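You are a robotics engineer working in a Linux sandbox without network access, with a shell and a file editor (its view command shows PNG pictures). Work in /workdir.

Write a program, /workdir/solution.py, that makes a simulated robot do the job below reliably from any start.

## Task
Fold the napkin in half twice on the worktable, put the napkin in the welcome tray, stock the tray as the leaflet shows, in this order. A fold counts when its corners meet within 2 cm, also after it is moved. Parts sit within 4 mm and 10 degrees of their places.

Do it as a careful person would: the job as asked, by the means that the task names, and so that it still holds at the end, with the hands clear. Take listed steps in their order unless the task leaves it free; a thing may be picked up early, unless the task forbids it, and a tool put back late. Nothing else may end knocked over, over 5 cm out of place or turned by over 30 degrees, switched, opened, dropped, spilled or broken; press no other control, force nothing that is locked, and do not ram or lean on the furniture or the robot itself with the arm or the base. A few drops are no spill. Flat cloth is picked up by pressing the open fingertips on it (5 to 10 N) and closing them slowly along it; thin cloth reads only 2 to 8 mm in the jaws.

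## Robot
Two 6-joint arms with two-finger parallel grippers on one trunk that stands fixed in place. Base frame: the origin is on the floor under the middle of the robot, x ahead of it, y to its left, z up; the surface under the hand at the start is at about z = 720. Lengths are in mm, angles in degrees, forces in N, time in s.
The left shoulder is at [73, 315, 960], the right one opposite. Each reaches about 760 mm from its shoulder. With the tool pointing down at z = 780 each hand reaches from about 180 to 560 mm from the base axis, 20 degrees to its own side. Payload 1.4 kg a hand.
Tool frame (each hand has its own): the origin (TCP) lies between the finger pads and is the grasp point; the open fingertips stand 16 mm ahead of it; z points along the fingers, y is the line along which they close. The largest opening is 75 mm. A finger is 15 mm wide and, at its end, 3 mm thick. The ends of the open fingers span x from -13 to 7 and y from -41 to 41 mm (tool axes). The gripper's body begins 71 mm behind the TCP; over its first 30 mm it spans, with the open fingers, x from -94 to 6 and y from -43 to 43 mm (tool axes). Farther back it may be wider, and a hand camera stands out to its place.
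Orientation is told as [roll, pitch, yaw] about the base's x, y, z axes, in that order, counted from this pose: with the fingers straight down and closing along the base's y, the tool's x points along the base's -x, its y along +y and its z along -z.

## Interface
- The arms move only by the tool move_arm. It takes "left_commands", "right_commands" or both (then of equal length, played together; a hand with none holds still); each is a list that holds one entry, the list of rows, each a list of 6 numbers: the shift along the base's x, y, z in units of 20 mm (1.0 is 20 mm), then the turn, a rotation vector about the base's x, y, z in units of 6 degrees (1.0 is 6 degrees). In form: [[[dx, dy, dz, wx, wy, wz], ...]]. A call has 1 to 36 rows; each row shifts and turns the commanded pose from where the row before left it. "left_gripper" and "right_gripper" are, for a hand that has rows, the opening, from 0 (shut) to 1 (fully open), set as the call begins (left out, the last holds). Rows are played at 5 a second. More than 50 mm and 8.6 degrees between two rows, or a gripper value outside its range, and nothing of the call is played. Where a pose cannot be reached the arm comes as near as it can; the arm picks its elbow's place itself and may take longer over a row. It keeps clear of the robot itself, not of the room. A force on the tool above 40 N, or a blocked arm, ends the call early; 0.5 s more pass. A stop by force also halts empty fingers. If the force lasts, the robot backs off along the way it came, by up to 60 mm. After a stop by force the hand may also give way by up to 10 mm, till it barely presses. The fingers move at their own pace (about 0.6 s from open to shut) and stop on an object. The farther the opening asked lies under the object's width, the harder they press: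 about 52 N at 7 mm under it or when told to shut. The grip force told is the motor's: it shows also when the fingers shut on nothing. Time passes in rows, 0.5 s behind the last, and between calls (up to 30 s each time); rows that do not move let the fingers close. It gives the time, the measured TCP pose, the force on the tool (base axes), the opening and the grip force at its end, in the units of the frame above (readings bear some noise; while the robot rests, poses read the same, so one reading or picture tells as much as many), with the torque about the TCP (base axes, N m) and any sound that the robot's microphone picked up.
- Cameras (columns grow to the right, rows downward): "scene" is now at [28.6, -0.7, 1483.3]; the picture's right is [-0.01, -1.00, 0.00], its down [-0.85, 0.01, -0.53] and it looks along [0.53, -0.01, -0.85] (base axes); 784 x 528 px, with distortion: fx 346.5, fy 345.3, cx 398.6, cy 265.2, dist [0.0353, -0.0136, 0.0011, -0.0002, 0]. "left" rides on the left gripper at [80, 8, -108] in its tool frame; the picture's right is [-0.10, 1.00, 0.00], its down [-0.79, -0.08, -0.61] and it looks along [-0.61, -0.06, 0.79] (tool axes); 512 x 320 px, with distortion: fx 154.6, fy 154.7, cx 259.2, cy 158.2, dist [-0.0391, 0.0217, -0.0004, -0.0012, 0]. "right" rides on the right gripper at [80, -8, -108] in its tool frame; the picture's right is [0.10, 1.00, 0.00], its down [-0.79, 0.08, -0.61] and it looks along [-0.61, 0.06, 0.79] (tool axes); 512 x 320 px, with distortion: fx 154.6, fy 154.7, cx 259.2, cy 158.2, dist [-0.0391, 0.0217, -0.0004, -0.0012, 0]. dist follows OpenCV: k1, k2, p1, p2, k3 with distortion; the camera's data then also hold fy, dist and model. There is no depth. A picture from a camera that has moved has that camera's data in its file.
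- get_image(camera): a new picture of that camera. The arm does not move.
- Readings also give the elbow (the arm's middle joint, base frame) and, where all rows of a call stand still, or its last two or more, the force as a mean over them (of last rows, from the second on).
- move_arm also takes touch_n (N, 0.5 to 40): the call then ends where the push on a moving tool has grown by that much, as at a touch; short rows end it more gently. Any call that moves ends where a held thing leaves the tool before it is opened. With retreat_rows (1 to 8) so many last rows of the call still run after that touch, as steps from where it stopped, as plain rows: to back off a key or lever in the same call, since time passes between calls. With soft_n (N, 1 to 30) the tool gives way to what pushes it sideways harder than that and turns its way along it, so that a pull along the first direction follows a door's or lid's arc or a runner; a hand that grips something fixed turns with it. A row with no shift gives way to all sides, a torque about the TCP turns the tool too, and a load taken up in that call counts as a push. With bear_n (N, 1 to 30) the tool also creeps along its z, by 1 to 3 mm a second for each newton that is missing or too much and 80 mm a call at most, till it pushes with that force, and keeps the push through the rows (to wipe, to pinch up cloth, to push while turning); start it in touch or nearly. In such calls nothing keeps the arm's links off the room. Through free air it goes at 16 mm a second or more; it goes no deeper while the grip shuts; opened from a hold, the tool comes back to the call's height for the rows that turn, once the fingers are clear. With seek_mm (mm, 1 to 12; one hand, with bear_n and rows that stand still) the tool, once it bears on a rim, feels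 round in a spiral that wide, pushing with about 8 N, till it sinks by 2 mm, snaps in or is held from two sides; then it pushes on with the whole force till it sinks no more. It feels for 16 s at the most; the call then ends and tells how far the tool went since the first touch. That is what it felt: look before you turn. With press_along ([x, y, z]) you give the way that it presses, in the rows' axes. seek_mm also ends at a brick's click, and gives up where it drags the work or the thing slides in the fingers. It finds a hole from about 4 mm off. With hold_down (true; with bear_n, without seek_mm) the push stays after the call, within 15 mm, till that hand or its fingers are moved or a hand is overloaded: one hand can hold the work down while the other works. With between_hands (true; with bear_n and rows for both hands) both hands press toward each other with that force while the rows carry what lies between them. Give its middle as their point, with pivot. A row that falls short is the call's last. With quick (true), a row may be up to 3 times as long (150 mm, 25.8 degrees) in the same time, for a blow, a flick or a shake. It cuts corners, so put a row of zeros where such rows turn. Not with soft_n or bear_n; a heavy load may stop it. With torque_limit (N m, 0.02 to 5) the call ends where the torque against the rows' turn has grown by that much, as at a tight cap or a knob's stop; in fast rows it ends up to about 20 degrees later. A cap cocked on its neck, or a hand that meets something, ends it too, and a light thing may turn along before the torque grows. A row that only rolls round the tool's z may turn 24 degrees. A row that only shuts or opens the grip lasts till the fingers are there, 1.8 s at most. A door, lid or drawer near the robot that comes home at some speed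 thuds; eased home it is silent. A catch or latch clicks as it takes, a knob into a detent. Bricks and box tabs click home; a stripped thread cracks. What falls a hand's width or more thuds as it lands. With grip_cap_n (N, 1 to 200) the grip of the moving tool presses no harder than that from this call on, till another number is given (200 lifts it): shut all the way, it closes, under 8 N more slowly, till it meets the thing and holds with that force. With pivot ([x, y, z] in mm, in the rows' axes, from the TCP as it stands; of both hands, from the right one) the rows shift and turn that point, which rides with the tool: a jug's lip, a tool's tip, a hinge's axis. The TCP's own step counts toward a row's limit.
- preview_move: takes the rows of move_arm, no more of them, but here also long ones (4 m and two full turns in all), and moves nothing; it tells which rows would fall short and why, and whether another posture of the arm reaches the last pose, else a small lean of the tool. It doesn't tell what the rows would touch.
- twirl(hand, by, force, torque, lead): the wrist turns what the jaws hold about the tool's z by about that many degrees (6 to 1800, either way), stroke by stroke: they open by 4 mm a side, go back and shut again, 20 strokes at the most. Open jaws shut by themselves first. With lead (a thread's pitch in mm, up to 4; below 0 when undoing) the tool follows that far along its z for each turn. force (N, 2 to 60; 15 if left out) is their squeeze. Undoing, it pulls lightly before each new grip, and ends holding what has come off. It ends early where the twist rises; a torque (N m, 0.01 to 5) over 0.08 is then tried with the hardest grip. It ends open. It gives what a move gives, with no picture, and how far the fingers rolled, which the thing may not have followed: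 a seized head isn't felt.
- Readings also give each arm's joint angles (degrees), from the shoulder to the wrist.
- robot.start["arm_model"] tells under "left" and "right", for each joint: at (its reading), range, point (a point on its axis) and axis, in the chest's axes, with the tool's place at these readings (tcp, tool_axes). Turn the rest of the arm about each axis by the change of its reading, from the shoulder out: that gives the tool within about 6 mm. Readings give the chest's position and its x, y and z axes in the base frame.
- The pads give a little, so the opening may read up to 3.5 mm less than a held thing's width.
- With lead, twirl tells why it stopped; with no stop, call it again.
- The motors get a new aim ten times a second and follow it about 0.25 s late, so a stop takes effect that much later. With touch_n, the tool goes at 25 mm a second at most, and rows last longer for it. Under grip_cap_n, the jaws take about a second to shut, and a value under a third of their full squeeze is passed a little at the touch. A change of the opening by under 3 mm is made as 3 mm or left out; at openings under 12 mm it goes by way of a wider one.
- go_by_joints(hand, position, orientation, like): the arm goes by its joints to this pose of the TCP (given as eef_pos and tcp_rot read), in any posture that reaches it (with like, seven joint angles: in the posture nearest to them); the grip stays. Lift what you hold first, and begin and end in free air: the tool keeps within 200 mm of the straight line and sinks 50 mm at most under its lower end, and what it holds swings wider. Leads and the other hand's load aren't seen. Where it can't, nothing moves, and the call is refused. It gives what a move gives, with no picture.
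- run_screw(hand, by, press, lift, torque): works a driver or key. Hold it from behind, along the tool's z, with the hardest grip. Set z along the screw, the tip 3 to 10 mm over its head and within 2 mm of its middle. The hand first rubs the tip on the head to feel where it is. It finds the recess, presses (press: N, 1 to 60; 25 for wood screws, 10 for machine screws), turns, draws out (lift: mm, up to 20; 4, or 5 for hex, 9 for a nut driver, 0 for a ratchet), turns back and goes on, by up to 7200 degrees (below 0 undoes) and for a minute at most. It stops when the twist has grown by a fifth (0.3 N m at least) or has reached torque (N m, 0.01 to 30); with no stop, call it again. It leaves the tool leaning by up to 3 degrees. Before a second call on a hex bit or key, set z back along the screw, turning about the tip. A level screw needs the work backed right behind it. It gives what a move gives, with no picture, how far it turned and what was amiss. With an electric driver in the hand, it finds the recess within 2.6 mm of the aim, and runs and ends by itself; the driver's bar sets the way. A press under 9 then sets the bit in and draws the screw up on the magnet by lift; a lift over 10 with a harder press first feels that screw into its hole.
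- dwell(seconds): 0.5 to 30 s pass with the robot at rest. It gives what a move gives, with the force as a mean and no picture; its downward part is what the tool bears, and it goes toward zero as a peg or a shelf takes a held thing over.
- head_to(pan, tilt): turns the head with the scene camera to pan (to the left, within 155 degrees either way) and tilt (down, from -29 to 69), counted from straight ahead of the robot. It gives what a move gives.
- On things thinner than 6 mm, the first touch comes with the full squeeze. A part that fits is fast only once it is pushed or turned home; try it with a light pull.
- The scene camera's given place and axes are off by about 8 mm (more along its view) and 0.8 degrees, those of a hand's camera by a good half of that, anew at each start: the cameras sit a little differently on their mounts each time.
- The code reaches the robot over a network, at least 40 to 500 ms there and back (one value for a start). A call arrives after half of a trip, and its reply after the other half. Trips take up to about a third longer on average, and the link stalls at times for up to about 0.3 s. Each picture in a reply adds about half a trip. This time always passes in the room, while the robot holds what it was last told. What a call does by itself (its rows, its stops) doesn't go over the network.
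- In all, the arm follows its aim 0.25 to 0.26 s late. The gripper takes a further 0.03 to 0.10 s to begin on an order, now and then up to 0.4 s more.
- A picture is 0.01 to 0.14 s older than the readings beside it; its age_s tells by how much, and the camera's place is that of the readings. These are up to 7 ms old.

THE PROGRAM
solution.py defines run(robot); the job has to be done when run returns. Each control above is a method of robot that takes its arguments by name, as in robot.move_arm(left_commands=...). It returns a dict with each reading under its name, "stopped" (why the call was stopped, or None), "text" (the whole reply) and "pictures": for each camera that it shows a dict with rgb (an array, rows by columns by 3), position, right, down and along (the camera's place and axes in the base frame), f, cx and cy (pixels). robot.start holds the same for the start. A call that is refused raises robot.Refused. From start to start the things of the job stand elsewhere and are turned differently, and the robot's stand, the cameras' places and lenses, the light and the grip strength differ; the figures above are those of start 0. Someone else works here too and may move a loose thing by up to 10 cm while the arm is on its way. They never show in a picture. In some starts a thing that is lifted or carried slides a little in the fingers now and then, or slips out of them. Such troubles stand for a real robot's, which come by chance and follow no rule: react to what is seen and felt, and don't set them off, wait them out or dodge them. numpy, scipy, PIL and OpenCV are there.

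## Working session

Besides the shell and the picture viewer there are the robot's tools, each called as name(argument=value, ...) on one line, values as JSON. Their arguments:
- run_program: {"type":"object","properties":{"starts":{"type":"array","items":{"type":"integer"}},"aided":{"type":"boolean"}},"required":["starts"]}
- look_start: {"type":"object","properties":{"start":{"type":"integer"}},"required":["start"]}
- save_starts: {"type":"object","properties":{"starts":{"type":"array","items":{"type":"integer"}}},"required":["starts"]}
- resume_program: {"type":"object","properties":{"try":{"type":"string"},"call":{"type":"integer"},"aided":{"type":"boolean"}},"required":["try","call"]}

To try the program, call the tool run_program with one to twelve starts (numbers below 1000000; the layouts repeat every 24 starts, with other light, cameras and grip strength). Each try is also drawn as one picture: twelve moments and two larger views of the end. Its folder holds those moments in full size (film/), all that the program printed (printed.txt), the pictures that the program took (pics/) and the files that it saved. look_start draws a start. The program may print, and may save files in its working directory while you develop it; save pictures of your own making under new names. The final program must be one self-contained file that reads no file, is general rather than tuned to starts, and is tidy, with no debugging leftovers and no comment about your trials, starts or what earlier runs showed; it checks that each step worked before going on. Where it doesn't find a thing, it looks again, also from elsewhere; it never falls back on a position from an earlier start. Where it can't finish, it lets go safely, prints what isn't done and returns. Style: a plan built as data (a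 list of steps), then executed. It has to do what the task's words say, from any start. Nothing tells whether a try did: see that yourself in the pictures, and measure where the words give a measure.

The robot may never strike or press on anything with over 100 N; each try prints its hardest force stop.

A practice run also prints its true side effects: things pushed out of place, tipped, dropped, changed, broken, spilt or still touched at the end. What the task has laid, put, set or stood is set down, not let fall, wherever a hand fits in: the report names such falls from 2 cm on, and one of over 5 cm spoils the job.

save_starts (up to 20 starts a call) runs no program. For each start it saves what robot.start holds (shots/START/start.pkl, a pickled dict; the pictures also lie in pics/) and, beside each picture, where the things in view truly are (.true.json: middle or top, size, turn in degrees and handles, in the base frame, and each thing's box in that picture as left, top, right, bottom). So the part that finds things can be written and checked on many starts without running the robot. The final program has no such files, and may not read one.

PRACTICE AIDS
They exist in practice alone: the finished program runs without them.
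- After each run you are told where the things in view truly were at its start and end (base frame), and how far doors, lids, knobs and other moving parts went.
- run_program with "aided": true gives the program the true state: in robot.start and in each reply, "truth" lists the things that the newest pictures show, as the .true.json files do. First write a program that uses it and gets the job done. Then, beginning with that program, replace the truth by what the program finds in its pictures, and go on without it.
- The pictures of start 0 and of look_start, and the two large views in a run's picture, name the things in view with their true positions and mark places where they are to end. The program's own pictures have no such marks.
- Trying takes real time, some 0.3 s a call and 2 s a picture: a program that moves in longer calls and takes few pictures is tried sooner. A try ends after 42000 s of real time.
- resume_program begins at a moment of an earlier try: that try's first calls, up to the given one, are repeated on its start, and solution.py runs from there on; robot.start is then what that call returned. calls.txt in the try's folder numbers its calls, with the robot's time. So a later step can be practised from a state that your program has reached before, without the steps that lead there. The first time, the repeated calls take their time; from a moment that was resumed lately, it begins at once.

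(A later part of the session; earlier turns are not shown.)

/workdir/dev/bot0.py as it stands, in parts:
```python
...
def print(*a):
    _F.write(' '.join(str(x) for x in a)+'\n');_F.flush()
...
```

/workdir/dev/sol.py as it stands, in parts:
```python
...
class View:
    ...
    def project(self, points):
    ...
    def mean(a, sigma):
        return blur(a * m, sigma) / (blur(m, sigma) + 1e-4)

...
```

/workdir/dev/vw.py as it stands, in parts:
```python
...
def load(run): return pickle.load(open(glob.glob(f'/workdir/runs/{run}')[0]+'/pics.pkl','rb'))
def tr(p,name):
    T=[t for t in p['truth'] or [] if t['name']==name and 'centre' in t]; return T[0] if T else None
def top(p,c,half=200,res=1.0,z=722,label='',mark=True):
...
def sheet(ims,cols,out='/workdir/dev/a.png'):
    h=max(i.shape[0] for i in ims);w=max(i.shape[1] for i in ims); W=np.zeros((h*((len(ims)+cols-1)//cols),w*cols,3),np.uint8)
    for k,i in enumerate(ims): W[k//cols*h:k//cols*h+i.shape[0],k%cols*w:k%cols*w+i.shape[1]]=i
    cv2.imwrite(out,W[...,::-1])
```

```bash
cd /workdir/runs; for d in 058_start*; do echo "== $d"; grep -E "SEE|TROUBLE|CYCLE" $d/log.txt | sed -e 's/sides/s/; s/true //; s/area //' | cut -c1-150 | sed -e "s/CYCLE.*side1': \(-*1\).*inset': \([0-9]*\).*roll': \(-*[0-9]*\).*/CYCLE side \1 inset \2 roll \3/" | awk '{ $1=""; $2=""; print }' | sed -e 's/  */ /g; s/\. / /g; s/\.\]/]/g' | cut -c1-110; done | head -260
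```

```text
== 058_start288
 41r] CYCLE {'op1': 44, 'f1': 8, 'side1': 1, 'f2': 18, 'op2': 70, 'at': 0.5, 'bias': 0, 'knee': 0.72, 'inset':
 51r] SEE spread 0.2 s [127 116 137 152] 0.2 [88, 141, 112, 94, 69, 176] [0 5 1 1]
 285r] SEE spread 0.62 s [337 230 79 306] 0.59 [294, 200, 239, 273, 86, 323] [ 1 3 10 1]
 508r] SEE spread 0.95 s [279 282 276 287] 0.95 [283, 282, 293, 279, 409, 394] [ 1 1 1 12]
 696r] SEE fold1 0.52 s [145 289 151 291] 0.5 [294, 291, 2, 11, 296, 289] [2 3 2 1]
 929r] SEE fold2 0.25 s [152 136 149 137] 0.24 [38, 29, 7, 11, 40, 27] [1 2 1 1]
 1144r] CYCLE {'op1': 44, 'f1': 8, 'side1': 1, 'f2': 18, 'op2': 70, 'at': 0.5, 'bias': 0, 'knee': 0.72, 'inset
 1153r] SEE spread 0.41 s [121 380 160 238] 0.41 [241, 184, 136, 205, 367, 113] [ 9 1 13 1]
 1297r] TROUBLE stopped in row 5 (right hand): the held thing left the tool; the commanded pose is now the mea
 1306r] SEE spread 0.41 s [134 399 166 209] 0.41 [258, 190, 143, 215, 387, 114] [13 1 12 1]
 1575r] SEE spread 0.53 s [197 392 180 163] 0.52 [230, 283, 151, 183, 341, 132] [ 1 11 9 3]
 1829r] TROUBLE a hand fell short of its way [29.9, 29.6]
 1895r] SEE spread 0.91 s [292 306 260 253] 0.93 [279, 277, 263, 272, 401, 365] [ 11 1 21 -29]
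 2065r] SEE spread 0.98 s [291 284 285 282] 0.97 [278, 288, 279, 281, 409, 388] [ 7 1 16 6]
 2266r] SEE fold1 0.51 s [148 289 148 285] 0.49 [281, 287, 27, 10, 292, 276] [ 1 5 17 9]
 2438r] SEE fold2 0.24 s [142 142 156 133] 0.25 [28, 7, 18, 11, 10, 21] [1 1 1 8]
== 058_start303
 38r] CYCLE {'op1': 44, 'f1': 8, 'side1': 1, 'f2': 18, 'op2': 70, 'at': 0.5, 'bias': 0, 'knee': 0.72, 'inset':
 47r] SEE spread 0.2 s [134 122 139 150] 0.2 [88, 141, 112, 94, 69, 176] [0 5 1 1]
 304r] SEE spread 0.56 s [ 91 206 329 280] 0.53 [269, 247, 215, 295, 69, 333] [ 1 1 14 3]
 393r] TROUBLE the napkin is not in the fingers [29.5, 29.7]
 403r] SEE spread 0.57 s [291 186 116 307] 0.53 [247, 246, 189, 289, 74, 340] [ 1 1 11 1]
 653r] SEE spread 0.57 s [ 77 232 314 302] 0.54 [262, 268, 194, 290, 71, 342] [ 1 1 15 13]
 902r] SEE spread 0.8 s [246 237 297 245] 0.79 [238, 245, 248, 288, 371, 349] [1 1 1 1]
 1045r] TROUBLE stopped in row 15 (left hand): the held thing left the tool; the commanded pose is now the mea
 1054r] SEE spread 0.2 s [ 88 103 197 133] 0.23 [71, 126, 200, 5, 130, 75] [14 16 1 12]
 1284r] SEE spread 0.31 s [127 180 107 154] 0.29 [150, 104, 90, 95, 183, 57] [19 14 1 9]
 1515r] SEE spread 0.38 s [232 197 88 208] 0.35 [235, 116, 107, 227, 272, 18] [18 18 2 5]
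 1728r] SEE spread 0.26 s [260 130 128 108] 0.26 [202, 228, 239, 193, 60, 13] [13 17 6 22]
 1810r] TROUBLE the napkin is not in the fingers [30.0, 30.2]
 1820r] SEE spread 0.25 s [247 123 130 108] 0.26 [208, 229, 239, 198, 54, 13] [12 8 5 16]
 2096r] CYCLE {'op1': 44, 'f1': 8, 'side1': 1, 'f2': 18, 'op2': 70, 'at': 0.5, 'bias': 0, 'knee': 0.72, 'inset
 2107r] SEE spread 0.23 s [ 76 249 149 141] 0.22 [181, 228, 242, 161, 103, 26] [10 1 2 12]
 2200r] TROUBLE the napkin is not in the fingers [29.8, 30.1]
 2208r] SEE spread 0.24 s [118 148 117 193] 0.23 [185, 218, 243, 153, 109, 34] [10 1 1 9]
== 058_start315
 40r] CYCLE {'op1': 44, 'f1': 8, 'side1': 1, 'f2': 18, 'op2': 70, 'at': 0.5, 'bias': 0, 'knee': 0.72, 'inset':
 48r] SEE spread 0.2 s [121 145 85 134] 0.2 [88, 141, 112, 94, 69, 176] [0 5 1 1]
 274r] SEE spread 0.6 s [192 308 246 135] 0.57 [284, 208, 221, 282, 87, 300] [1 1 1 1]
 492r] SEE spread 0.81 s [304 232 248 256] 0.81 [280, 258, 169, 250, 322, 353] [ 3 13 2 5]
 730r] SEE spread 0.93 s [268 269 292 286] 0.94 [278, 264, 295, 266, 411, 367] [14 8 1 1]
 956r] SEE fold1 0.51 s [146 291 150 278] 0.49 [293, 264, 10, 36, 296, 260] [6 1 1 3]
 1176r] CYCLE {'op1': 44, 'f1': 8, 'side1': -1, 'f2': 18, 'op2': 70, 'at': 0.5, 'bias': 0, 'knee': 0.72, 'inse
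 1187r] SEE spread 0.91 s [277 299 256 269] 0.91 [293, 250, 242, 261, 378, 361] [3 1 1 1]
 1360r] SEE spread 0.97 s [275 281 290 291] 0.98 [274, 274, 293, 287, 408, 390] [5 1 1 1]
 1526r] SEE fold1 0.5 s [142 287 141 293] 0.5 [283, 263, 9, 39, 291, 255] [13 3 1 9]
 1714r] CYCLE {'op1': 44, 'f1': 8, 'side1': 1, 'f2': 18, 'op2': 70, 'at': 0.5, 'bias': 0, 'knee': 0.72, 'inset
 1724r] SEE spread 0.93 s [264 288 276 289] 0.93 [285, 269, 286, 252, 404, 365] [1 1 1 1]
 1919r] SEE fold1 0.51 s [143 290 148 287] 0.49 [290, 267, 12, 36, 300, 257] [8 1 1 2]
 2066r] CYCLE {'op1': 44, 'f1': 8, 'side1': 1, 'f2': 18, 'op2': 70, 'at': 0.5, 'bias': 0, 'knee': 0.72, 'inset
 2075r] SEE spread 0.86 s [257 288 239 287] 0.85 [289, 271, 217, 248, 381, 346] [1 1 1 1]
 2245r] SEE spread 0.95 s [273 282 277 291] 0.93 [273, 285, 285, 289, 405, 396] [1 1 1 1]
 2411r] SEE fold1 0.5 s [141 297 148 278] 0.5 [291, 281, 10, 18, 297, 275] [9 1 2 1]
 2570r] SEE fold2 0.24 s [149 150 134 138] 0.24 [22, 25, 3, 21, 19, 26] [11 14 13 4]
 2731r] SEE tray [18, 16, 9, 20, 9, 15] [[72.0, 62.0, 11.0], [71.0, 44.0, 13.0], [70.0, 53.0, 14.0], [59.0, 47
== 058_start322
 39r] CYCLE {'op1': 44, 'f1': 8, 'side1': -1, 'f2': 18, 'op2': 70, 'at': 0.5, 'bias': 0, 'knee': 0.72, 'inset'
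 47r] SEE spread 0.19 s [131 133 138 155] 0.2 [88, 141, 112, 94, 69, 176] [0 5 1 1]
 336r] SEE spread 0.54 s [157 289 222 155] 0.52 [257, 258, 180, 271, 78, 321] [1 1 2 1]
 618r] SEE spread 0.62 s [343 170 192 250] 0.62 [278, 240, 138, 266, 150, 340] [ 1 22 1 2]
 870r] TROUBLE the hands cannot hold the napkin there [29.4, 29.6]
 879r] SEE spread 0.2 s [105 156 107 135] 0.22 [88, 122, 63, 168, 81, 181] [ 1 2 19 3]
 1127r] SEE spread 0.21 s [ 95 114 131 156] 0.23 [139, 176, 168, 167, 101, 37] [ 1 2 16 6]
 1450r] SEE spread 0.35 s [166 217 115 209] 0.36 [111, 167, 139, 233, 101, 305] [6 1 1 4]
 1655r] SEE spread 0.4 s [111 221 143 287] 0.41 [217, 127, 241, 180, 71, 367] [3 1 3 3]
 1848r] SEE spread 0.59 s [259 203 126 291] 0.57 [240, 255, 251, 106, 219, 340] [20 1 25 1]
 2066r] SEE spread 0.83 s [264 273 270 247] 0.84 [263, 260, 262, 256, 366, 370] [ 1 1 10 1]
 2091r] TROUBLE the right hand cannot reach [ 396 -152 880] [45.8, 46.3]
 2102r] SEE spread 0.83 s [260 274 271 247] 0.84 [263, 260, 262, 256, 366, 370] [ 1 1 10 1]
== 058_start341
 38r] CYCLE {'op1': 44, 'f1': 8, 'side1': -1, 'f2': 18, 'op2': 70, 'at': 0.5, 'bias': 0, 'knee': 0.72, 'inset'
 46r] SEE spread 0.2 s [122 144 86 136] 0.2 [88, 141, 112, 94, 69, 176] [0 5 1 1]
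 298r] SEE spread 0.62 s [234 371 221 126] 0.56 [255, 215, 191, 281, 84, 295] [1 1 5 1]
 487r] SEE spread 0.69 s [330 225 172 239] 0.69 [273, 185, 127, 257, 229, 310] [20 8 7 1]
 721r] SEE spread 0.9 s [255 258 292 288] 0.89 [266, 293, 296, 259, 397, 389] [29 6 1 1]
 898r] SEE fold1 0.49 s [141 294 143 284] 0.5 [288, 295, 10, 18, 295, 288] [19 8 2 1]
 1075r] SEE fold2 0.27 s [147 162 141 151] 0.27 [20, 35, 22, 8, 40, 16] [1 8 2 2]
 1251r] CYCLE {'op1': 44, 'f1': 8, 'side1': 1, 'f2': 18, 'op2': 70, 'at': 0.5, 'bias': 0, 'knee': 0.72, 'inset
 1260r] SEE spread 0.59 s [182 213 366 172] 0.57 [239, 160, 220, 140, 19, 378] [1 1 2 6]
 1284r] TROUBLE a hand fell short of its way [49.7, 50.4]
 1295r] SEE spread 0.59 s [183 210 365 176] 0.57 [239, 160, 220, 140, 19, 378] [1 1 2 6]
 1547r] SEE spread 0.6 s [198 262 212 208] 0.59 [225, 139, 248, 256, 302, 314] [9 7 1 0]
 1733r] SEE spread 0.8 s [311 239 221 267] 0.8 [237, 264, 277, 227, 387, 319] [2 9 1 1]
 1752r] TROUBLE stopped in row 5 (left hand): the arm was blocked (arm near the other arm); the commanded pose
 1759r] SEE spread 0.8 s [309 240 222 266] 0.8 [237, 264, 277, 227, 387, 319] [2 9 1 1]
 1938r] SEE spread 0.83 s [299 251 248 254] 0.82 [273, 226, 255, 252, 385, 321] [ 7 14 1 1]
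 1960r] TROUBLE stopped in row 5 (left hand): the arm was blocked (arm near the other arm); the commanded pose
 1971r] SEE spread 0.83 s [299 251 248 255] 0.82 [273, 226, 255, 252, 385, 321] [ 7 14 1 1]
 1993r] TROUBLE the left hand cannot reach [345 129 790] [46.1, 46.4]
 2005r] SEE spread 0.83 s [299 251 247 254] 0.82 [273, 226, 255, 252, 385, 321] [ 7 14 1 1]
 2210r] SEE spread 0.9 s [262 278 272 283] 0.88 [265, 252, 260, 255, 404, 321] [14 10 1 1]
== 058_start352
 35r] CYCLE {'op1': 44, 'f1': 8, 'side1': 1, 'f2': 18, 'op2': 70, 'at': 0.5, 'bias': 0, 'knee': 0.72, 'inset':
 43r] SEE spread 0.2 s [121 146 84 132] 0.2 [88, 141, 112, 94, 69, 176] [0 5 1 1]
 177r] TROUBLE the napkin is not in the fingers [29.6, 29.9]
 186r] SEE spread 0.2 s [127 157 73 140] 0.21 [85, 168, 114, 120, 73, 198] [0 1 1 4]
 491r] SEE spread 0.44 s [128 224 177 219] 0.43 [182, 226, 68, 137, 207, 243] [1 0 6 8]
 712r] SEE spread 0.69 s [282 232 245 205] 0.69 [230, 225, 191, 193, 257, 330] [ 1 33 1 11]
 915r] SEE spread 0.85 s [278 223 253 303] 0.85 [292, 190, 269, 281, 343, 380] [ 1 1 2 14]
 1076r] SEE spread 0.91 s [276 255 272 299] 0.9 [279, 254, 260, 283, 370, 390] [ 1 1 1 14]
 1282r] SEE spread 0.94 s [282 277 277 286] 0.93 [283, 265, 281, 289, 405, 386] [ 1 1 9 22]
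 1460r] SEE fold1 0.51 s [150 286 144 289] 0.49 [291, 273, 8, 29, 293, 272] [1 4 4 1]
 1461r] TROUBLE no unfold [" w.stage=0; w.lay(first(w.unfold_strip(c),'no unfold')); return", ' ~~~~~^^^^^^^^^
 1461r] CYCLE {'op1': 44, 'f1': 8, 'side1': 1, 'f2': 18, 'op2': 70, 'at': 0.5, 'bias': 0, 'knee': 0.72, 'inset
 1463r] SEE spread 0.51 s [150 286 144 289] 0.49 [291, 273, 8, 29, 293, 272] [1 4 4 1]
 1645r] SEE spread 0.48 s [145 274 140 287] 0.46 [292, 277, 5, 26, 298, 272] [1 2 1 1]
 1823r] SEE spread 0.48 s [145 264 143 287] 0.47 [278, 277, 30, 28, 296, 257] [1 4 2 1]
 1974r] SEE spread 0.49 s [153 272 141 280] 0.47 [289, 275, 14, 29, 292, 271] [1 1 3 1]
 2135r] SEE spread 0.4 s [113 218 164 263] 0.4 [248, 263, 35, 33, 283, 227] [17 2 1 8]
 2398r] SEE spread 0.37 s [117 206 145 218] 0.37 [173, 220, 65, 28, 237, 157] [ 2 3 1 17]
== 058_start369
 40r] CYCLE {'op1': 44, 'f1': 8, 'side1': 1, 'f2': 18, 'op2': 70, 'at': 0.5, 'bias': 0, 'knee': 0.72, 'inset':
 50r] SEE spread 0.2 s [141 132 145 151] 0.2 [88, 141, 112, 94, 69, 176] [0 5 1 1]
 358r] SEE spread 0.52 s [225 326 183 120] 0.5 [250, 262, 189, 275, 63, 272] [ 1 1 7 10]
 624r] SEE spread 0.6 s [272 211 167 238] 0.62 [217, 123, 232, 273, 299, 301] [6 1 1 1]
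 923r] SEE spread 0.87 s [259 277 266 280] 0.92 [217, 285, 272, 276, 380, 360] [5 1 1 5]
 1174r] SEE spread 0.97 s [285 283 284 288] 0.97 [284, 281, 293, 286, 415, 394] [1 1 1 5]
 1357r] SEE fold1 0.52 s [150 295 148 289] 0.51 [271, 289, 26, 18, 294, 265] [ 8 2 1 11]
 1533r] SEE fold2 0.27 s [179 157 106 151] 0.25 [47, 43, 66, 39, 74, 35] [ 1 3 1 14]
 1727r] CYCLE {'op1': 44, 'f1': 8, 'side1': 1, 'f2': 18, 'op2': 70, 'at': 0.5, 'bias': 0, 'knee': 0.72, 'inset
 1735r] SEE spread 0.37 s [135 309 102 212] 0.38 [146, 140, 132, 137, 276, 17] [ 4 16 1 13]
 2000r] SEE spread 0.7 s [302 229 191 234] 0.7 [250, 277, 239, 154, 377, 266] [10 19 1 2]
 2226r] SEE spread 0.71 s [267 223 268 221] 0.71 [255, 273, 196, 159, 353, 277] [17 10 4 14]
== 058_start378
 38r] CYCLE {'op1': 44, 'f1': 8, 'side1': 1, 'f2': 18, 'op2': 70, 'at': 0.5, 'bias': 0, 'knee': 0.72, 'inset':
 46r] SEE spread 0.2 s [118 143 85 134] 0.2 [88, 141, 112, 94, 69, 176] [0 5 1 1]
 285r] SEE spread 0.6 s [223 364 226 127] 0.57 [238, 203, 179, 274, 84, 275] [1 1 8 1]
 490r] TROUBLE stopped in row 4 (left hand): the held thing left the tool; the commanded pose is now the measu
 498r] SEE spread 0.16 s [ 98 116 130 108] 0.15 [84, 67, 43, 101, 71, 38] [ 1 24 1 1]
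 857r] SEE spread 0.2 s [103 103 131 140] 0.19 [135, 110, 84, 162, 57, 39] [ 0 26 9 4]
 1193r] SEE spread 0.35 s [146 171 240 125] 0.35 [236, 122, 127, 233, 114, 83] [10 12 1 5]
 1388r] SEE spread 0.39 s [ 98 178 179 316] 0.41 [212, 209, 148, 248, 358, 124] [8 1 1 1]
 1634r] SEE spread 0.59 s [200 164 297 175] 0.59 [207, 235, 176, 234, 381, 154] [14 1 3 1]
 1838r] SEE spread 0.8 s [253 267 256 250] 0.78 [220, 216, 235, 256, 373, 275] [16 1 20 1]
 2051r] SEE spread 0.81 s [227 242 296 289] 0.8 [247, 218, 264, 222, 385, 273] [21 1 11 9]
 2217r] SEE spread 0.84 s [257 244 272 291] 0.84 [237, 228, 238, 236, 378, 278] [16 2 14 9]
== 058_start385
 39r] CYCLE {'op1': 44, 'f1': 8, 'side1': 1, 'f2': 18, 'op2': 70, 'at': 0.5, 'bias': 0, 'knee': 0.72, 'inset':
 47r] SEE spread 0.2 s [118 148 85 132] 0.2 [88, 141, 112, 94, 69, 176] [0 5 1 1]
 336r] SEE spread 0.44 s [138 237 135 276] 0.41 [225, 286, 118, 102, 231, 311] [ 1 17 1 11]
 556r] SEE spread 0.88 s [283 283 246 266] 0.88 [276, 279, 284, 237, 367, 393] [1 1 6 7]
 781r] SEE spread 0.83 s [315 278 215 236] 0.83 [274, 278, 229, 288, 372, 381] [1 1 5 8]
 995r] SEE spread 0.97 s [280 282 284 289] 0.97 [280, 289, 289, 281, 407, 398] [ 2 1 1 20]
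 1167r] SEE fold1 0.5 s [146 290 142 292] 0.5 [2, 20, 288, 296, 289, 295] [ 1 2 17 1]
 1350r] SEE fold2 0.25 s [144 138 150 151] 0.26 [3, 38, 16, 38, 14, 38] [ 8 7 20 0]
 1553r] TROUBLE a hand fell short of its way [' self.follow({arm: arm.along_line(*poses) for arm, poses in way
 1553r] CYCLE {'op1': 44, 'f1': 8, 'side1': 1, 'f2': 18, 'op2': 70, 'at': 0.5, 'bias': 0, 'knee': 0.72, 'inset
 1561r] SEE spread 0.19 s [116 125 88 145] 0.2 [139, 65, 61, 68, 98, 77] [ 8 9 26 1]
 1833r] SEE spread 0.32 s [198 160 74 222] 0.3 [204, 181, 62, 127, 148, 206] [ 3 14 12 1]
 2140r] SEE spread 0.29 s [ 81 172 112 210] 0.31 [226, 255, 119, 56, 210, 281] [ 7 10 1 5]
 2376r] SEE spread 0.5 s [154 256 193 156] 0.51 [199, 249, 235, 54, 301, 159] [1 1 1 1]
== 058_start405
 38r] CYCLE {'op1': 44, 'f1': 8, 'side1': 1, 'f2': 18, 'op2': 70, 'at': 0.5, 'bias': 0, 'knee': 0.72, 'inset':
 46r] SEE spread 0.2 s [121 147 86 134] 0.2 [88, 141, 112, 94, 69, 176] [0 5 1 1]
 271r] SEE spread 0.59 s [188 111 305 333] 0.55 [292, 250, 222, 282, 72, 329] [1 1 1 1]
 497r] SEE spread 0.9 s [270 292 280 254] 0.9 [281, 288, 267, 278, 395, 393] [1 1 1 9]
 696r] SEE fold1 0.51 s [143 286 151 289] 0.49 [293, 297, 2, 16, 294, 296] [9 5 4 1]
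 919r] SEE fold2 0.25 s [153 148 143 136] 0.25 [36, 11, 23, 9, 15, 27] [4 0 1 1]
 1104r] CYCLE {'op1': 44, 'f1': 8, 'side1': 1, 'f2': 18, 'op2': 70, 'at': 0.5, 'bias': 0, 'knee': 0.72, 'inset
 1112r] SEE spread 0.36 s [150 149 119 300] 0.37 [151, 170, 143, 123, 272, 30] [1 1 1 1]
 1362r] SEE spread 0.59 s [214 165 279 204] 0.61 [254, 141, 153, 253, 378, 126] [ 1 11 1 1]
 1622r] SEE spread 0.68 s [200 198 252 315] 0.67 [238, 114, 268, 255, 363, 226] [ 6 12 3 10]
 1650r] TROUBLE a hand fell short of its way [46.6, 45.7]
 1667r] SEE spread 0.68 s [194 196 252 313] 0.67 [238, 114, 268, 255, 363, 226] [ 6 12 3 10]
 1877r] SEE spread 0.77 s [209 234 278 299] 0.78 [280, 225, 278, 222, 378, 324] [1 8 8 3]
 2085r] SEE spread 0.89 s [253 246 287 316] 0.88 [273, 251, 289, 245, 398, 343] [ 1 13 1 17]
 2259r] SEE spread 0.9 s [271 284 254 290] 0.9 [267, 261, 288, 264, 402, 360] [ 1 5 2 26]
== 058_start422
 43r] CYCLE {'op1': 44, 'f1': 8, 'side1': 1, 'f2': 18, 'op2': 70, 'at': 0.5, 'bias': 0, 'knee': 0.72, 'inset':
 52r] SEE spread 0.2 s [121 167 86 119] 0.2 [88, 141, 112, 94, 69, 176] [0 5 1 1]
 375r] SEE spread 0.74 s [286 228 187 277] 0.73 [228, 253, 278, 69, 269, 282] [ 1 15 7 1]
 634r] SEE spread 0.77 s [278 260 252 224] 0.77 [236, 274, 252, 180, 294, 363] [ 1 1 12 1]
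 932r] SEE spread 0.84 s [288 266 245 256] 0.85 [248, 265, 219, 286, 386, 327] [ 1 3 17 1]
 1158r] SEE spread 0.83 s [286 262 263 243] 0.82 [280, 204, 246, 274, 326, 376] [1 1 1 1]
 1392r] SEE spread 0.89 s [273 245 279 291] 0.9 [264, 283, 273, 282, 397, 382] [1 1 4 1]
 1587r] SEE fold1 0.48 s [139 284 152 269] 0.48 [273, 278, 29, 21, 298, 252] [ 1 19 14 4]
 1588r] TROUBLE no unfold [" w.stage=0; w.lay(first(w.unfold_strip(c),'no unfold')); return", ' ~~~~~^^^^^^^^^
 1588r] CYCLE {'op1': 44, 'f1': 8, 'side1': 1, 'f2': 18, 'op2': 70, 'at': 0.5, 'bias': 0, 'knee': 0.72, 'inset
 1590r] SEE spread 0.48 s [141 297 150 261] 0.48 [273, 278, 29, 21, 298, 252] [ 1 19 14 4]
 1826r] SEE spread 0.47 s [141 219 155 319] 0.48 [261, 284, 50, 25, 307, 237] [ 3 11 3 2]
 2132r] SEE spread 0.32 s [145 340 113 166] 0.32 [264, 274, 36, 17, 288, 249] [16 20 27 9]
 2421r] SEE spread 0.29 s [107 300 95 209] 0.28 [272, 280, 30, 15, 294, 257] [15 21 14 15]
== 058_start431
 39r] CYCLE {'op1': 44, 'f1': 8, 'side1': 1, 'f2': 18, 'op2': 70, 'at': 0.5, 'bias': 0, 'knee': 0.72, 'inset':
 46r] SEE spread 0.2 s [121 124 133 167] 0.2 [88, 141, 112, 94, 69, 176] [0 5 1 1]
 357r] SEE spread 0.42 s [149 214 149 251] 0.41 [181, 270, 82, 110, 161, 288] [1 1 1 4]
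 611r] SEE spread 0.75 s [224 205 269 295] 0.74 [193, 277, 148, 273, 319, 287] [1 1 1 4]
 856r] TROUBLE a hand fell short of its way [30.1, 30.2]
 901r] SEE spread 0.64 s [206 273 251 178] 0.65 [268, 194, 266, 159, 330, 271] [ 1 1 2 24]
 1084r] SEE spread 0.93 s [273 273 281 285] 0.93 [293, 293, 264, 288, 399, 405] [1 1 1 1]
 1255r] SEE fold1 0.51 s [143 286 151 289] 0.48 [9, 13, 292, 292, 293, 291] [1 1 4 1]
 1447r] SEE fold2 0.26 s [149 144 146 146] 0.25 [14, 11, 3, 3, 14, 12] [1 2 1 1]
 1684r] SEE tray [18, 9, 4, 13, 19, 7] [[71.0, 79.0, 1.0], [73.0, 61.0, 4.0], [70.0, 60.0, 2.0], [75.0, 66.0, 
```

```bash
cd /workdir; cat dev/t35.py dev/t43.py dev/vw.py; python - <<'E'
import json,glob
f=sorted(glob.glob('/workdir/shots/0/pics/*scene*.true.json'))[0]
t=json.load(open(f))
for x in (t if isinstance(t,list) else t.get('things',t)):
    if x['name']=='napkin' or 'centre' not in x: print(json.dumps(x)[:500])
E
```

```text
from vw import *
import os
ims=[]; S=int(os.environ.get('S',150))
for r in sys.argv[2:]:
  for p in load(r):
    if p.get('what') not in sys.argv[1].split(',') and p['tag']+str(p.get('stage')) not in sys.argv[1].split(','): continue
    v=p['view']; t=tr(p,'napkin')
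    if v.rgb.shape[0]>400:
        c=np.array(t['centre']); H=int(os.environ.get('H',190)); im=top(p,c,H,1.0)
        for pose in p.get('poses',[]):
            n=nib_of(pose); f=lambda k:(int(c[1]+H-k[1]),int(c[0]+H-k[0])); cv2.line(im,f(n-25*pose[1][:,1]),f(n+25*pose[1][:,1]),(0,255,0),3)
        lab=f"{r[-3:]} {p['n']} "+(f"{p['cloth'].area/NAPKIN**2:.2f}" if 'cloth' in p else '')
    else: im=cv2.resize(v.rgb[50:270,146:366],(380,380),interpolation=cv2.INTER_CUBIC); lab=f"{r[-3:]} {p['n']}"
    im=cv2.resize(im,(S,S),interpolation=cv2.INTER_AREA); cv2.putText(im,lab,(2,11),0,.4,(0,60,0),1); ims.append(im)
sheet(ims,int(os.environ.get('C',9)))
from vw import *
import os
# close-ups of true corners from hand pictures: run n0 n1
ims=[]; S=int(os.environ.get('S',190))
for r in sys.argv[1:]:
  L=load(r); last=None
  for i,p in enumerate(L):
    if p['tag'] not in('left','right'): continue
    t=tr(p,'napkin')
    if not t or t['lies_open']<.75: continue
    v=p['view']; oc=np.array(t['own_corners']); k=np.linalg.norm(oc-nib_of(p['pose']),axis=1).argmin()
    if norm(oc[k]-nib_of(p['pose']))>110 or oc[k][2]<724: continue
    u=v.project(oc[k]); im=cv2.getRectSubPix(v.rgb,(64,64),(float(u[0]),float(u[1]))); im=cv2.resize(im,(S,S),interpolation=cv2.INTER_CUBIC)
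    cv2.circle(im,(S//2,S//2),2,(0,0,255),-1); cv2.putText(im,f"{r[-3:]} {p['n']} z{oc[k][2]-720:.0f}",(2,11),0,.4,(0,60,0),1); ims.append(im)
print(len(ims)); sheet(ims[:32],8)
import sys,pickle,glob; sys.path.insert(0,'/workdir/dev')
from sol import *
def load(run): return pickle.load(open(glob.glob(f'/workdir/runs/{run}')[0]+'/pics.pkl','rb'))
def tr(p,name):
    T=[t for t in p['truth'] or [] if t['name']==name and 'centre' in t]; return T[0] if T else None
def top(p,c,half=200,res=1.0,z=722,label='',mark=True):
    s=np.arange(half,-half,-res); x,y=np.meshgrid(c[0]+s,c[1]+s,indexing='ij'); v=p['view']
    P=np.stack([x,y,np.full(x.shape,z)],-1); uv=v.project(P)
    im=cv2.remap(v.rgb,uv[...,0].astype('f4'),uv[...,1].astype('f4'),cv2.INTER_CUBIC)
    t=tr(p,'napkin')
    if t and mark:
        for i,k in enumerate(t['own_corners']):
            k=v.p+(np.array(k)-v.p)*(z-v.p[2])/(k[2]-v.p[2]); q=(int((c[1]+half-k[1])/res),int((c[0]+half-k[0])/res))
            cv2.circle(im,q,3,(0,0,255),-1); cv2.putText(im,str(i),(q[0]+5,q[1]),0,.5,(0,0,255),1)
    cv2.putText(im,label,(3,14),0,.5,(0,90,0),2); return im
def sheet(ims,cols,out='/workdir/dev/a.png'):
    h=max(i.shape[0] for i in ims);w=max(i.shape[1] for i in ims); W=np.zeros((h*((len(ims)+cols-1)//cols),w*cols,3),np.uint8)
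    for k,i in enumerate(ims): W[k//cols*h:k//cols*h+i.shape[0],k%cols*w:k%cols*w+i.shape[1]]=i
    cv2.imwrite(out,W[...,::-1])
{"name": "napkin", "centre": [457.0, 40.0, 742.0], "corners": [[454.0, 139.0, 728.0], [414.0, -21.0, 762.0], [503.0, -40.0, 725.0], [512.0, 93.0, 746.0]], "top_z": 780.0, "own_corners": [[462.0, 38.0, 720.0], [503.0, -40.0, 725.0], [401.0, 6.0, 721.0], [464.0, 132.0, 721.0]], "lies_open": 0.2, "box": [343, 260, 414, 306]}
{"name": "worktable", "top": [660.0, -5.0, 720.0], "size": [1230.0, 800.0], "yaw": -90.0}
{"name": "welcome tray", "top": [536.0, -276.0, 726.0], "size": [212.0, 214.0], "yaw": 166.0}
```

```bash
cd /workdir/dev; cat > t49.py <<'E'
from vw import *
ims=[]
for r in sys.argv[1:]:
  L=load(r)
  for i,p in enumerate(L):
    if p.get('what')!='fold2': continue
    f1=[q for q in L[:i] if q.get('what')=='fold1'][-1]; f0=[q for q in L[:i] if q.get('what')=='spread'][-1]
    row=[]
    for q,H in ((f0,175),(f1,175),(p,110)):
        c=np.array(tr(q,'napkin')['centre']); im=top(q,c,H,H/110,label=r[-3:]); row.append(im[:220,:220])
    cu=[q for q in L[i:i+4] if q.get('about')=='packet']
    for q in cu[:2]:
        oc=np.array(tr(q,'napkin')['own_corners']); v=q['view']; u=v.project(oc.mean(0)); im=cv2.resize(cv2.getRectSubPix(v.rgb,(110,110),(float(u[0]),float(u[1]))),(220,220),interpolation=cv2.INTER_CUBIC)
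        for k,w in enumerate((v.project(oc)-u)*2+110): cv2.circle(im,tuple(w.astype(int)),2,(0,0,255),-1); cv2.putText(im,str(k),tuple(w.astype(int)+3),0,.4,(0,0,255),1)
        row.append(im)
    while len(row)<5: row.append(np.zeros((220,220,3),np.uint8))
    ims+=row
sheet(ims,5)
E
python t49.py 058_start288 058_start315 058_start341 058_start369 058_start385 058_start405 058_start431
```

```text
(no output)
```

View /workdir/dev/a.png

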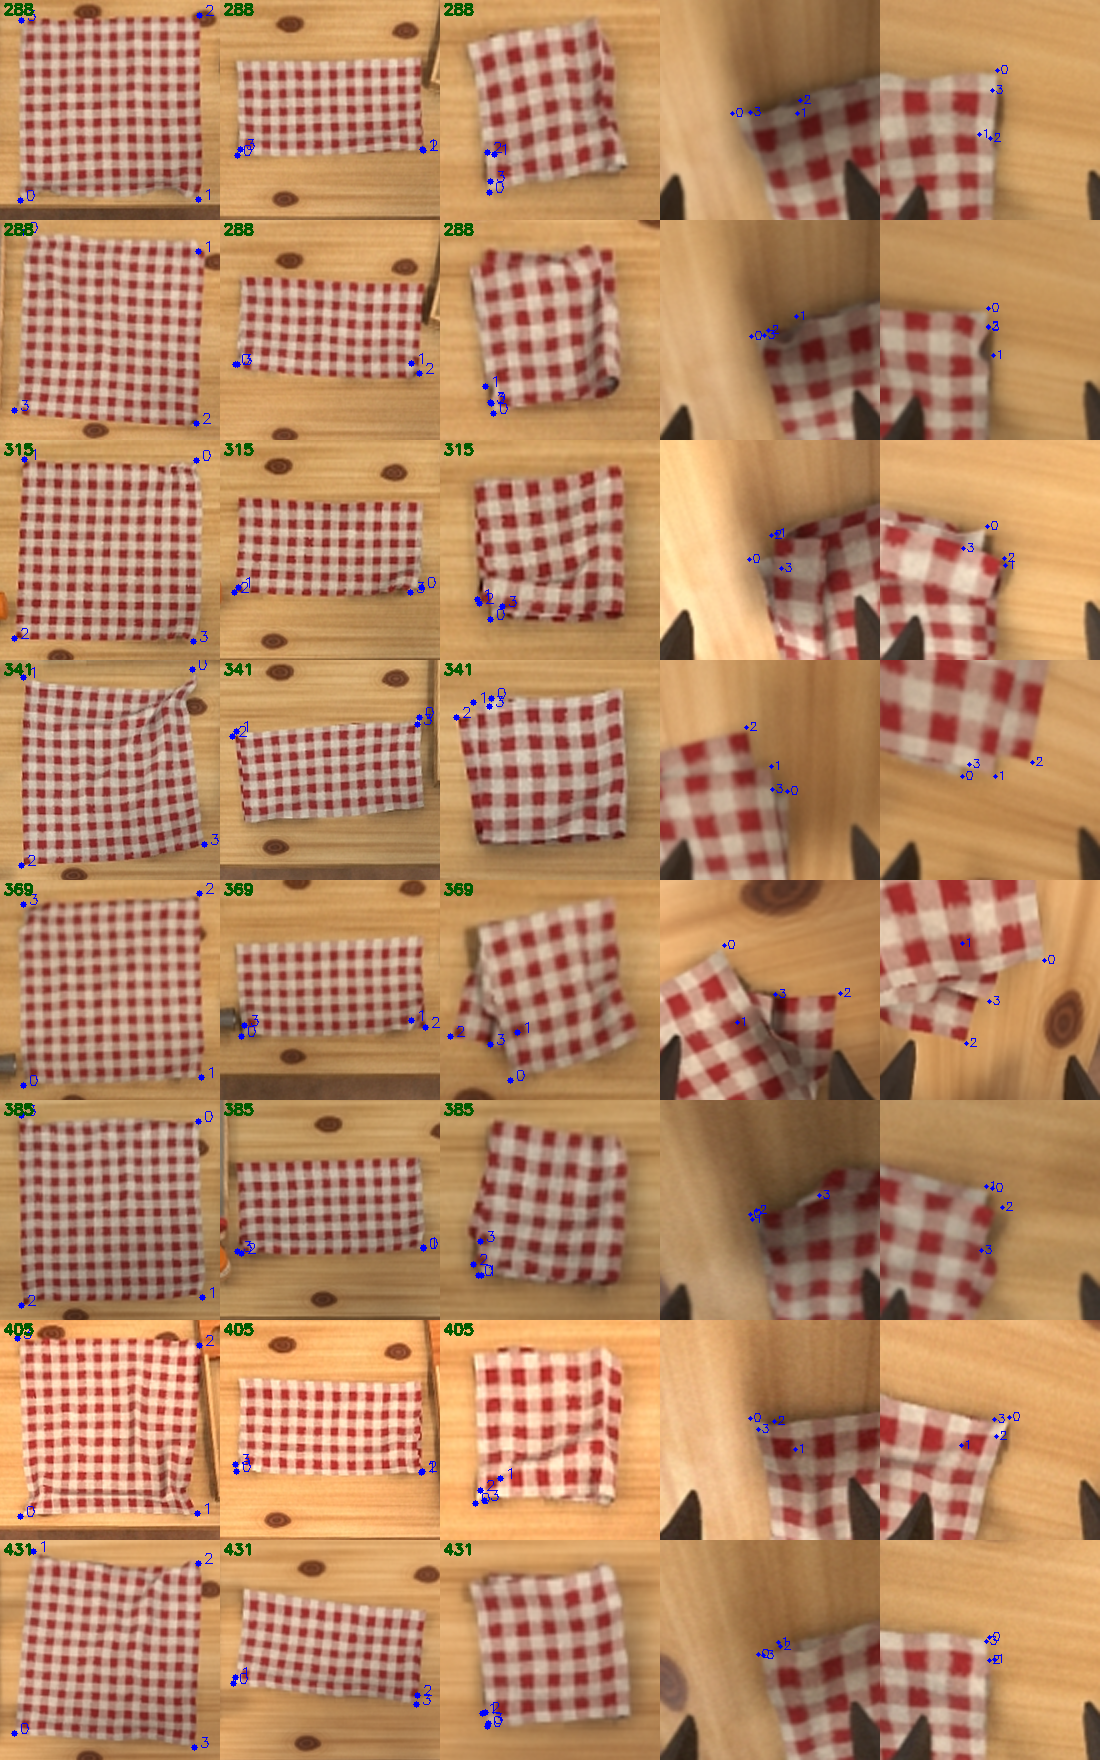

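```bash
cd /workdir/dev; cat > t50.py <<'E'
from vw import *
ims=[]
for r in sys.argv[2:]:
  for p in load(r):
    if p['tag']!='hang' or p['stage']!=int(sys.argv[1]): continue
    oc=np.array(tr(p,'napkin')['own_corners']); v=p['view']; u=v.project(oc.mean(0)+[0,0,60]); W=120; S=270
    im=cv2.resize(cv2.getRectSubPix(v.rgb,(W,W),(float(u[0]),float(u[1]))),(S,S),interpolation=cv2.INTER_CUBIC)
    for k,w in enumerate((v.project(oc)-u)*S/W+S/2): cv2.circle(im,tuple(w.astype(int)),2,(0,0,255),-1); cv2.putText(im,str(k),tuple(w.astype(int)+3),0,.4,(0,0,255),1)
    cv2.putText(im,r[-3:],(2,11),0,.4,(0,60,0),1); ims.append(im); print(r[-3:],(oc-[*oc.mean(0)[:2],720]).round().astype(int).tolist())
sheet(ims,4)
E
python t50.py 2 058_start288 058_start315 058_start341 058_start369 058_start385 058_start405 058_start431; cp a.png b.png;  python t50.py 1 058_start288 058_start315 058_start341 058_start369 058_start385 058_start405 058_start431 058_start352 058_start422
```

```text
288 [[-16, 18, 29], [22, -8, 21], [-2, -21, 22], [-3, 12, 30]]
288 [[-13, 20, 20], [10, -16, 20], [-4, -38, 15], [6, 34, 28]]
315 [[-13, -12, 26], [14, 3, 18], [-5, 20, 25], [5, -12, 34]]
341 [[2, -26, 39], [3, 18, 32], [-6, 18, 10], [2, -9, 38]]
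369 [[-20, 27, 52], [6, -21, 46], [12, -7, 1], [2, 1, 32]]
385 [[-7, -9, 20], [-3, -7, 24], [-9, 16, 22], [19, 0, 14]]
405 [[-8, 30, 39], [6, -20, 29], [8, -20, 28], [-6, 10, 40]]
431 [[0, 10, 26], [4, 13, 24], [4, -10, 26], [-7, -12, 22]]
288 [[-4, 150, 17], [2, -142, 15], [2, -144, 12], [-2, 136, 22]]
288 [[16, 144, 18], [-2, -140, 26], [-16, -146, 19], [2, 141, 22]]
315 [[16, -153, 15], [-6, 135, 13], [-15, 139, 11], [6, -122, 31]]
315 [[-2, -150, 17], [6, 132, 24], [2, 140, 22], [-6, -122, 30]]
315 [[-14, -153, 23], [8, 134, 16], [8, 142, 13], [-2, -122, 37]]
315 [[2, -146, 14], [-1, 137, 20], [-3, 142, 15], [2, -134, 25]]
341 [[24, -148, 36], [-9, 138, 20], [-18, 141, 18], [3, -132, 31]]
369 [[-8, 144, 18], [11, -130, 24], [9, -150, 13], [-11, 134, 25]]
385 [[6, -144, 22], [-12, -144, 49], [-4, 142, 18], [12, 146, 23]]
405 [[-8, 147, 17], [-2, -144, 22], [-2, -148, 27], [12, 145, 20]]
431 [[10, 144, 21], [10, 143, 18], [-10, -142, 17], [-10, -145, 14]]
352 [[-2, -148, 21], [-6, 142, 18], [-5, 142, 21], [13, -134, 21]]
422 [[14, 150, 11], [-5, -128, 17], [-15, -150, 53], [5, 128, 13]]
```

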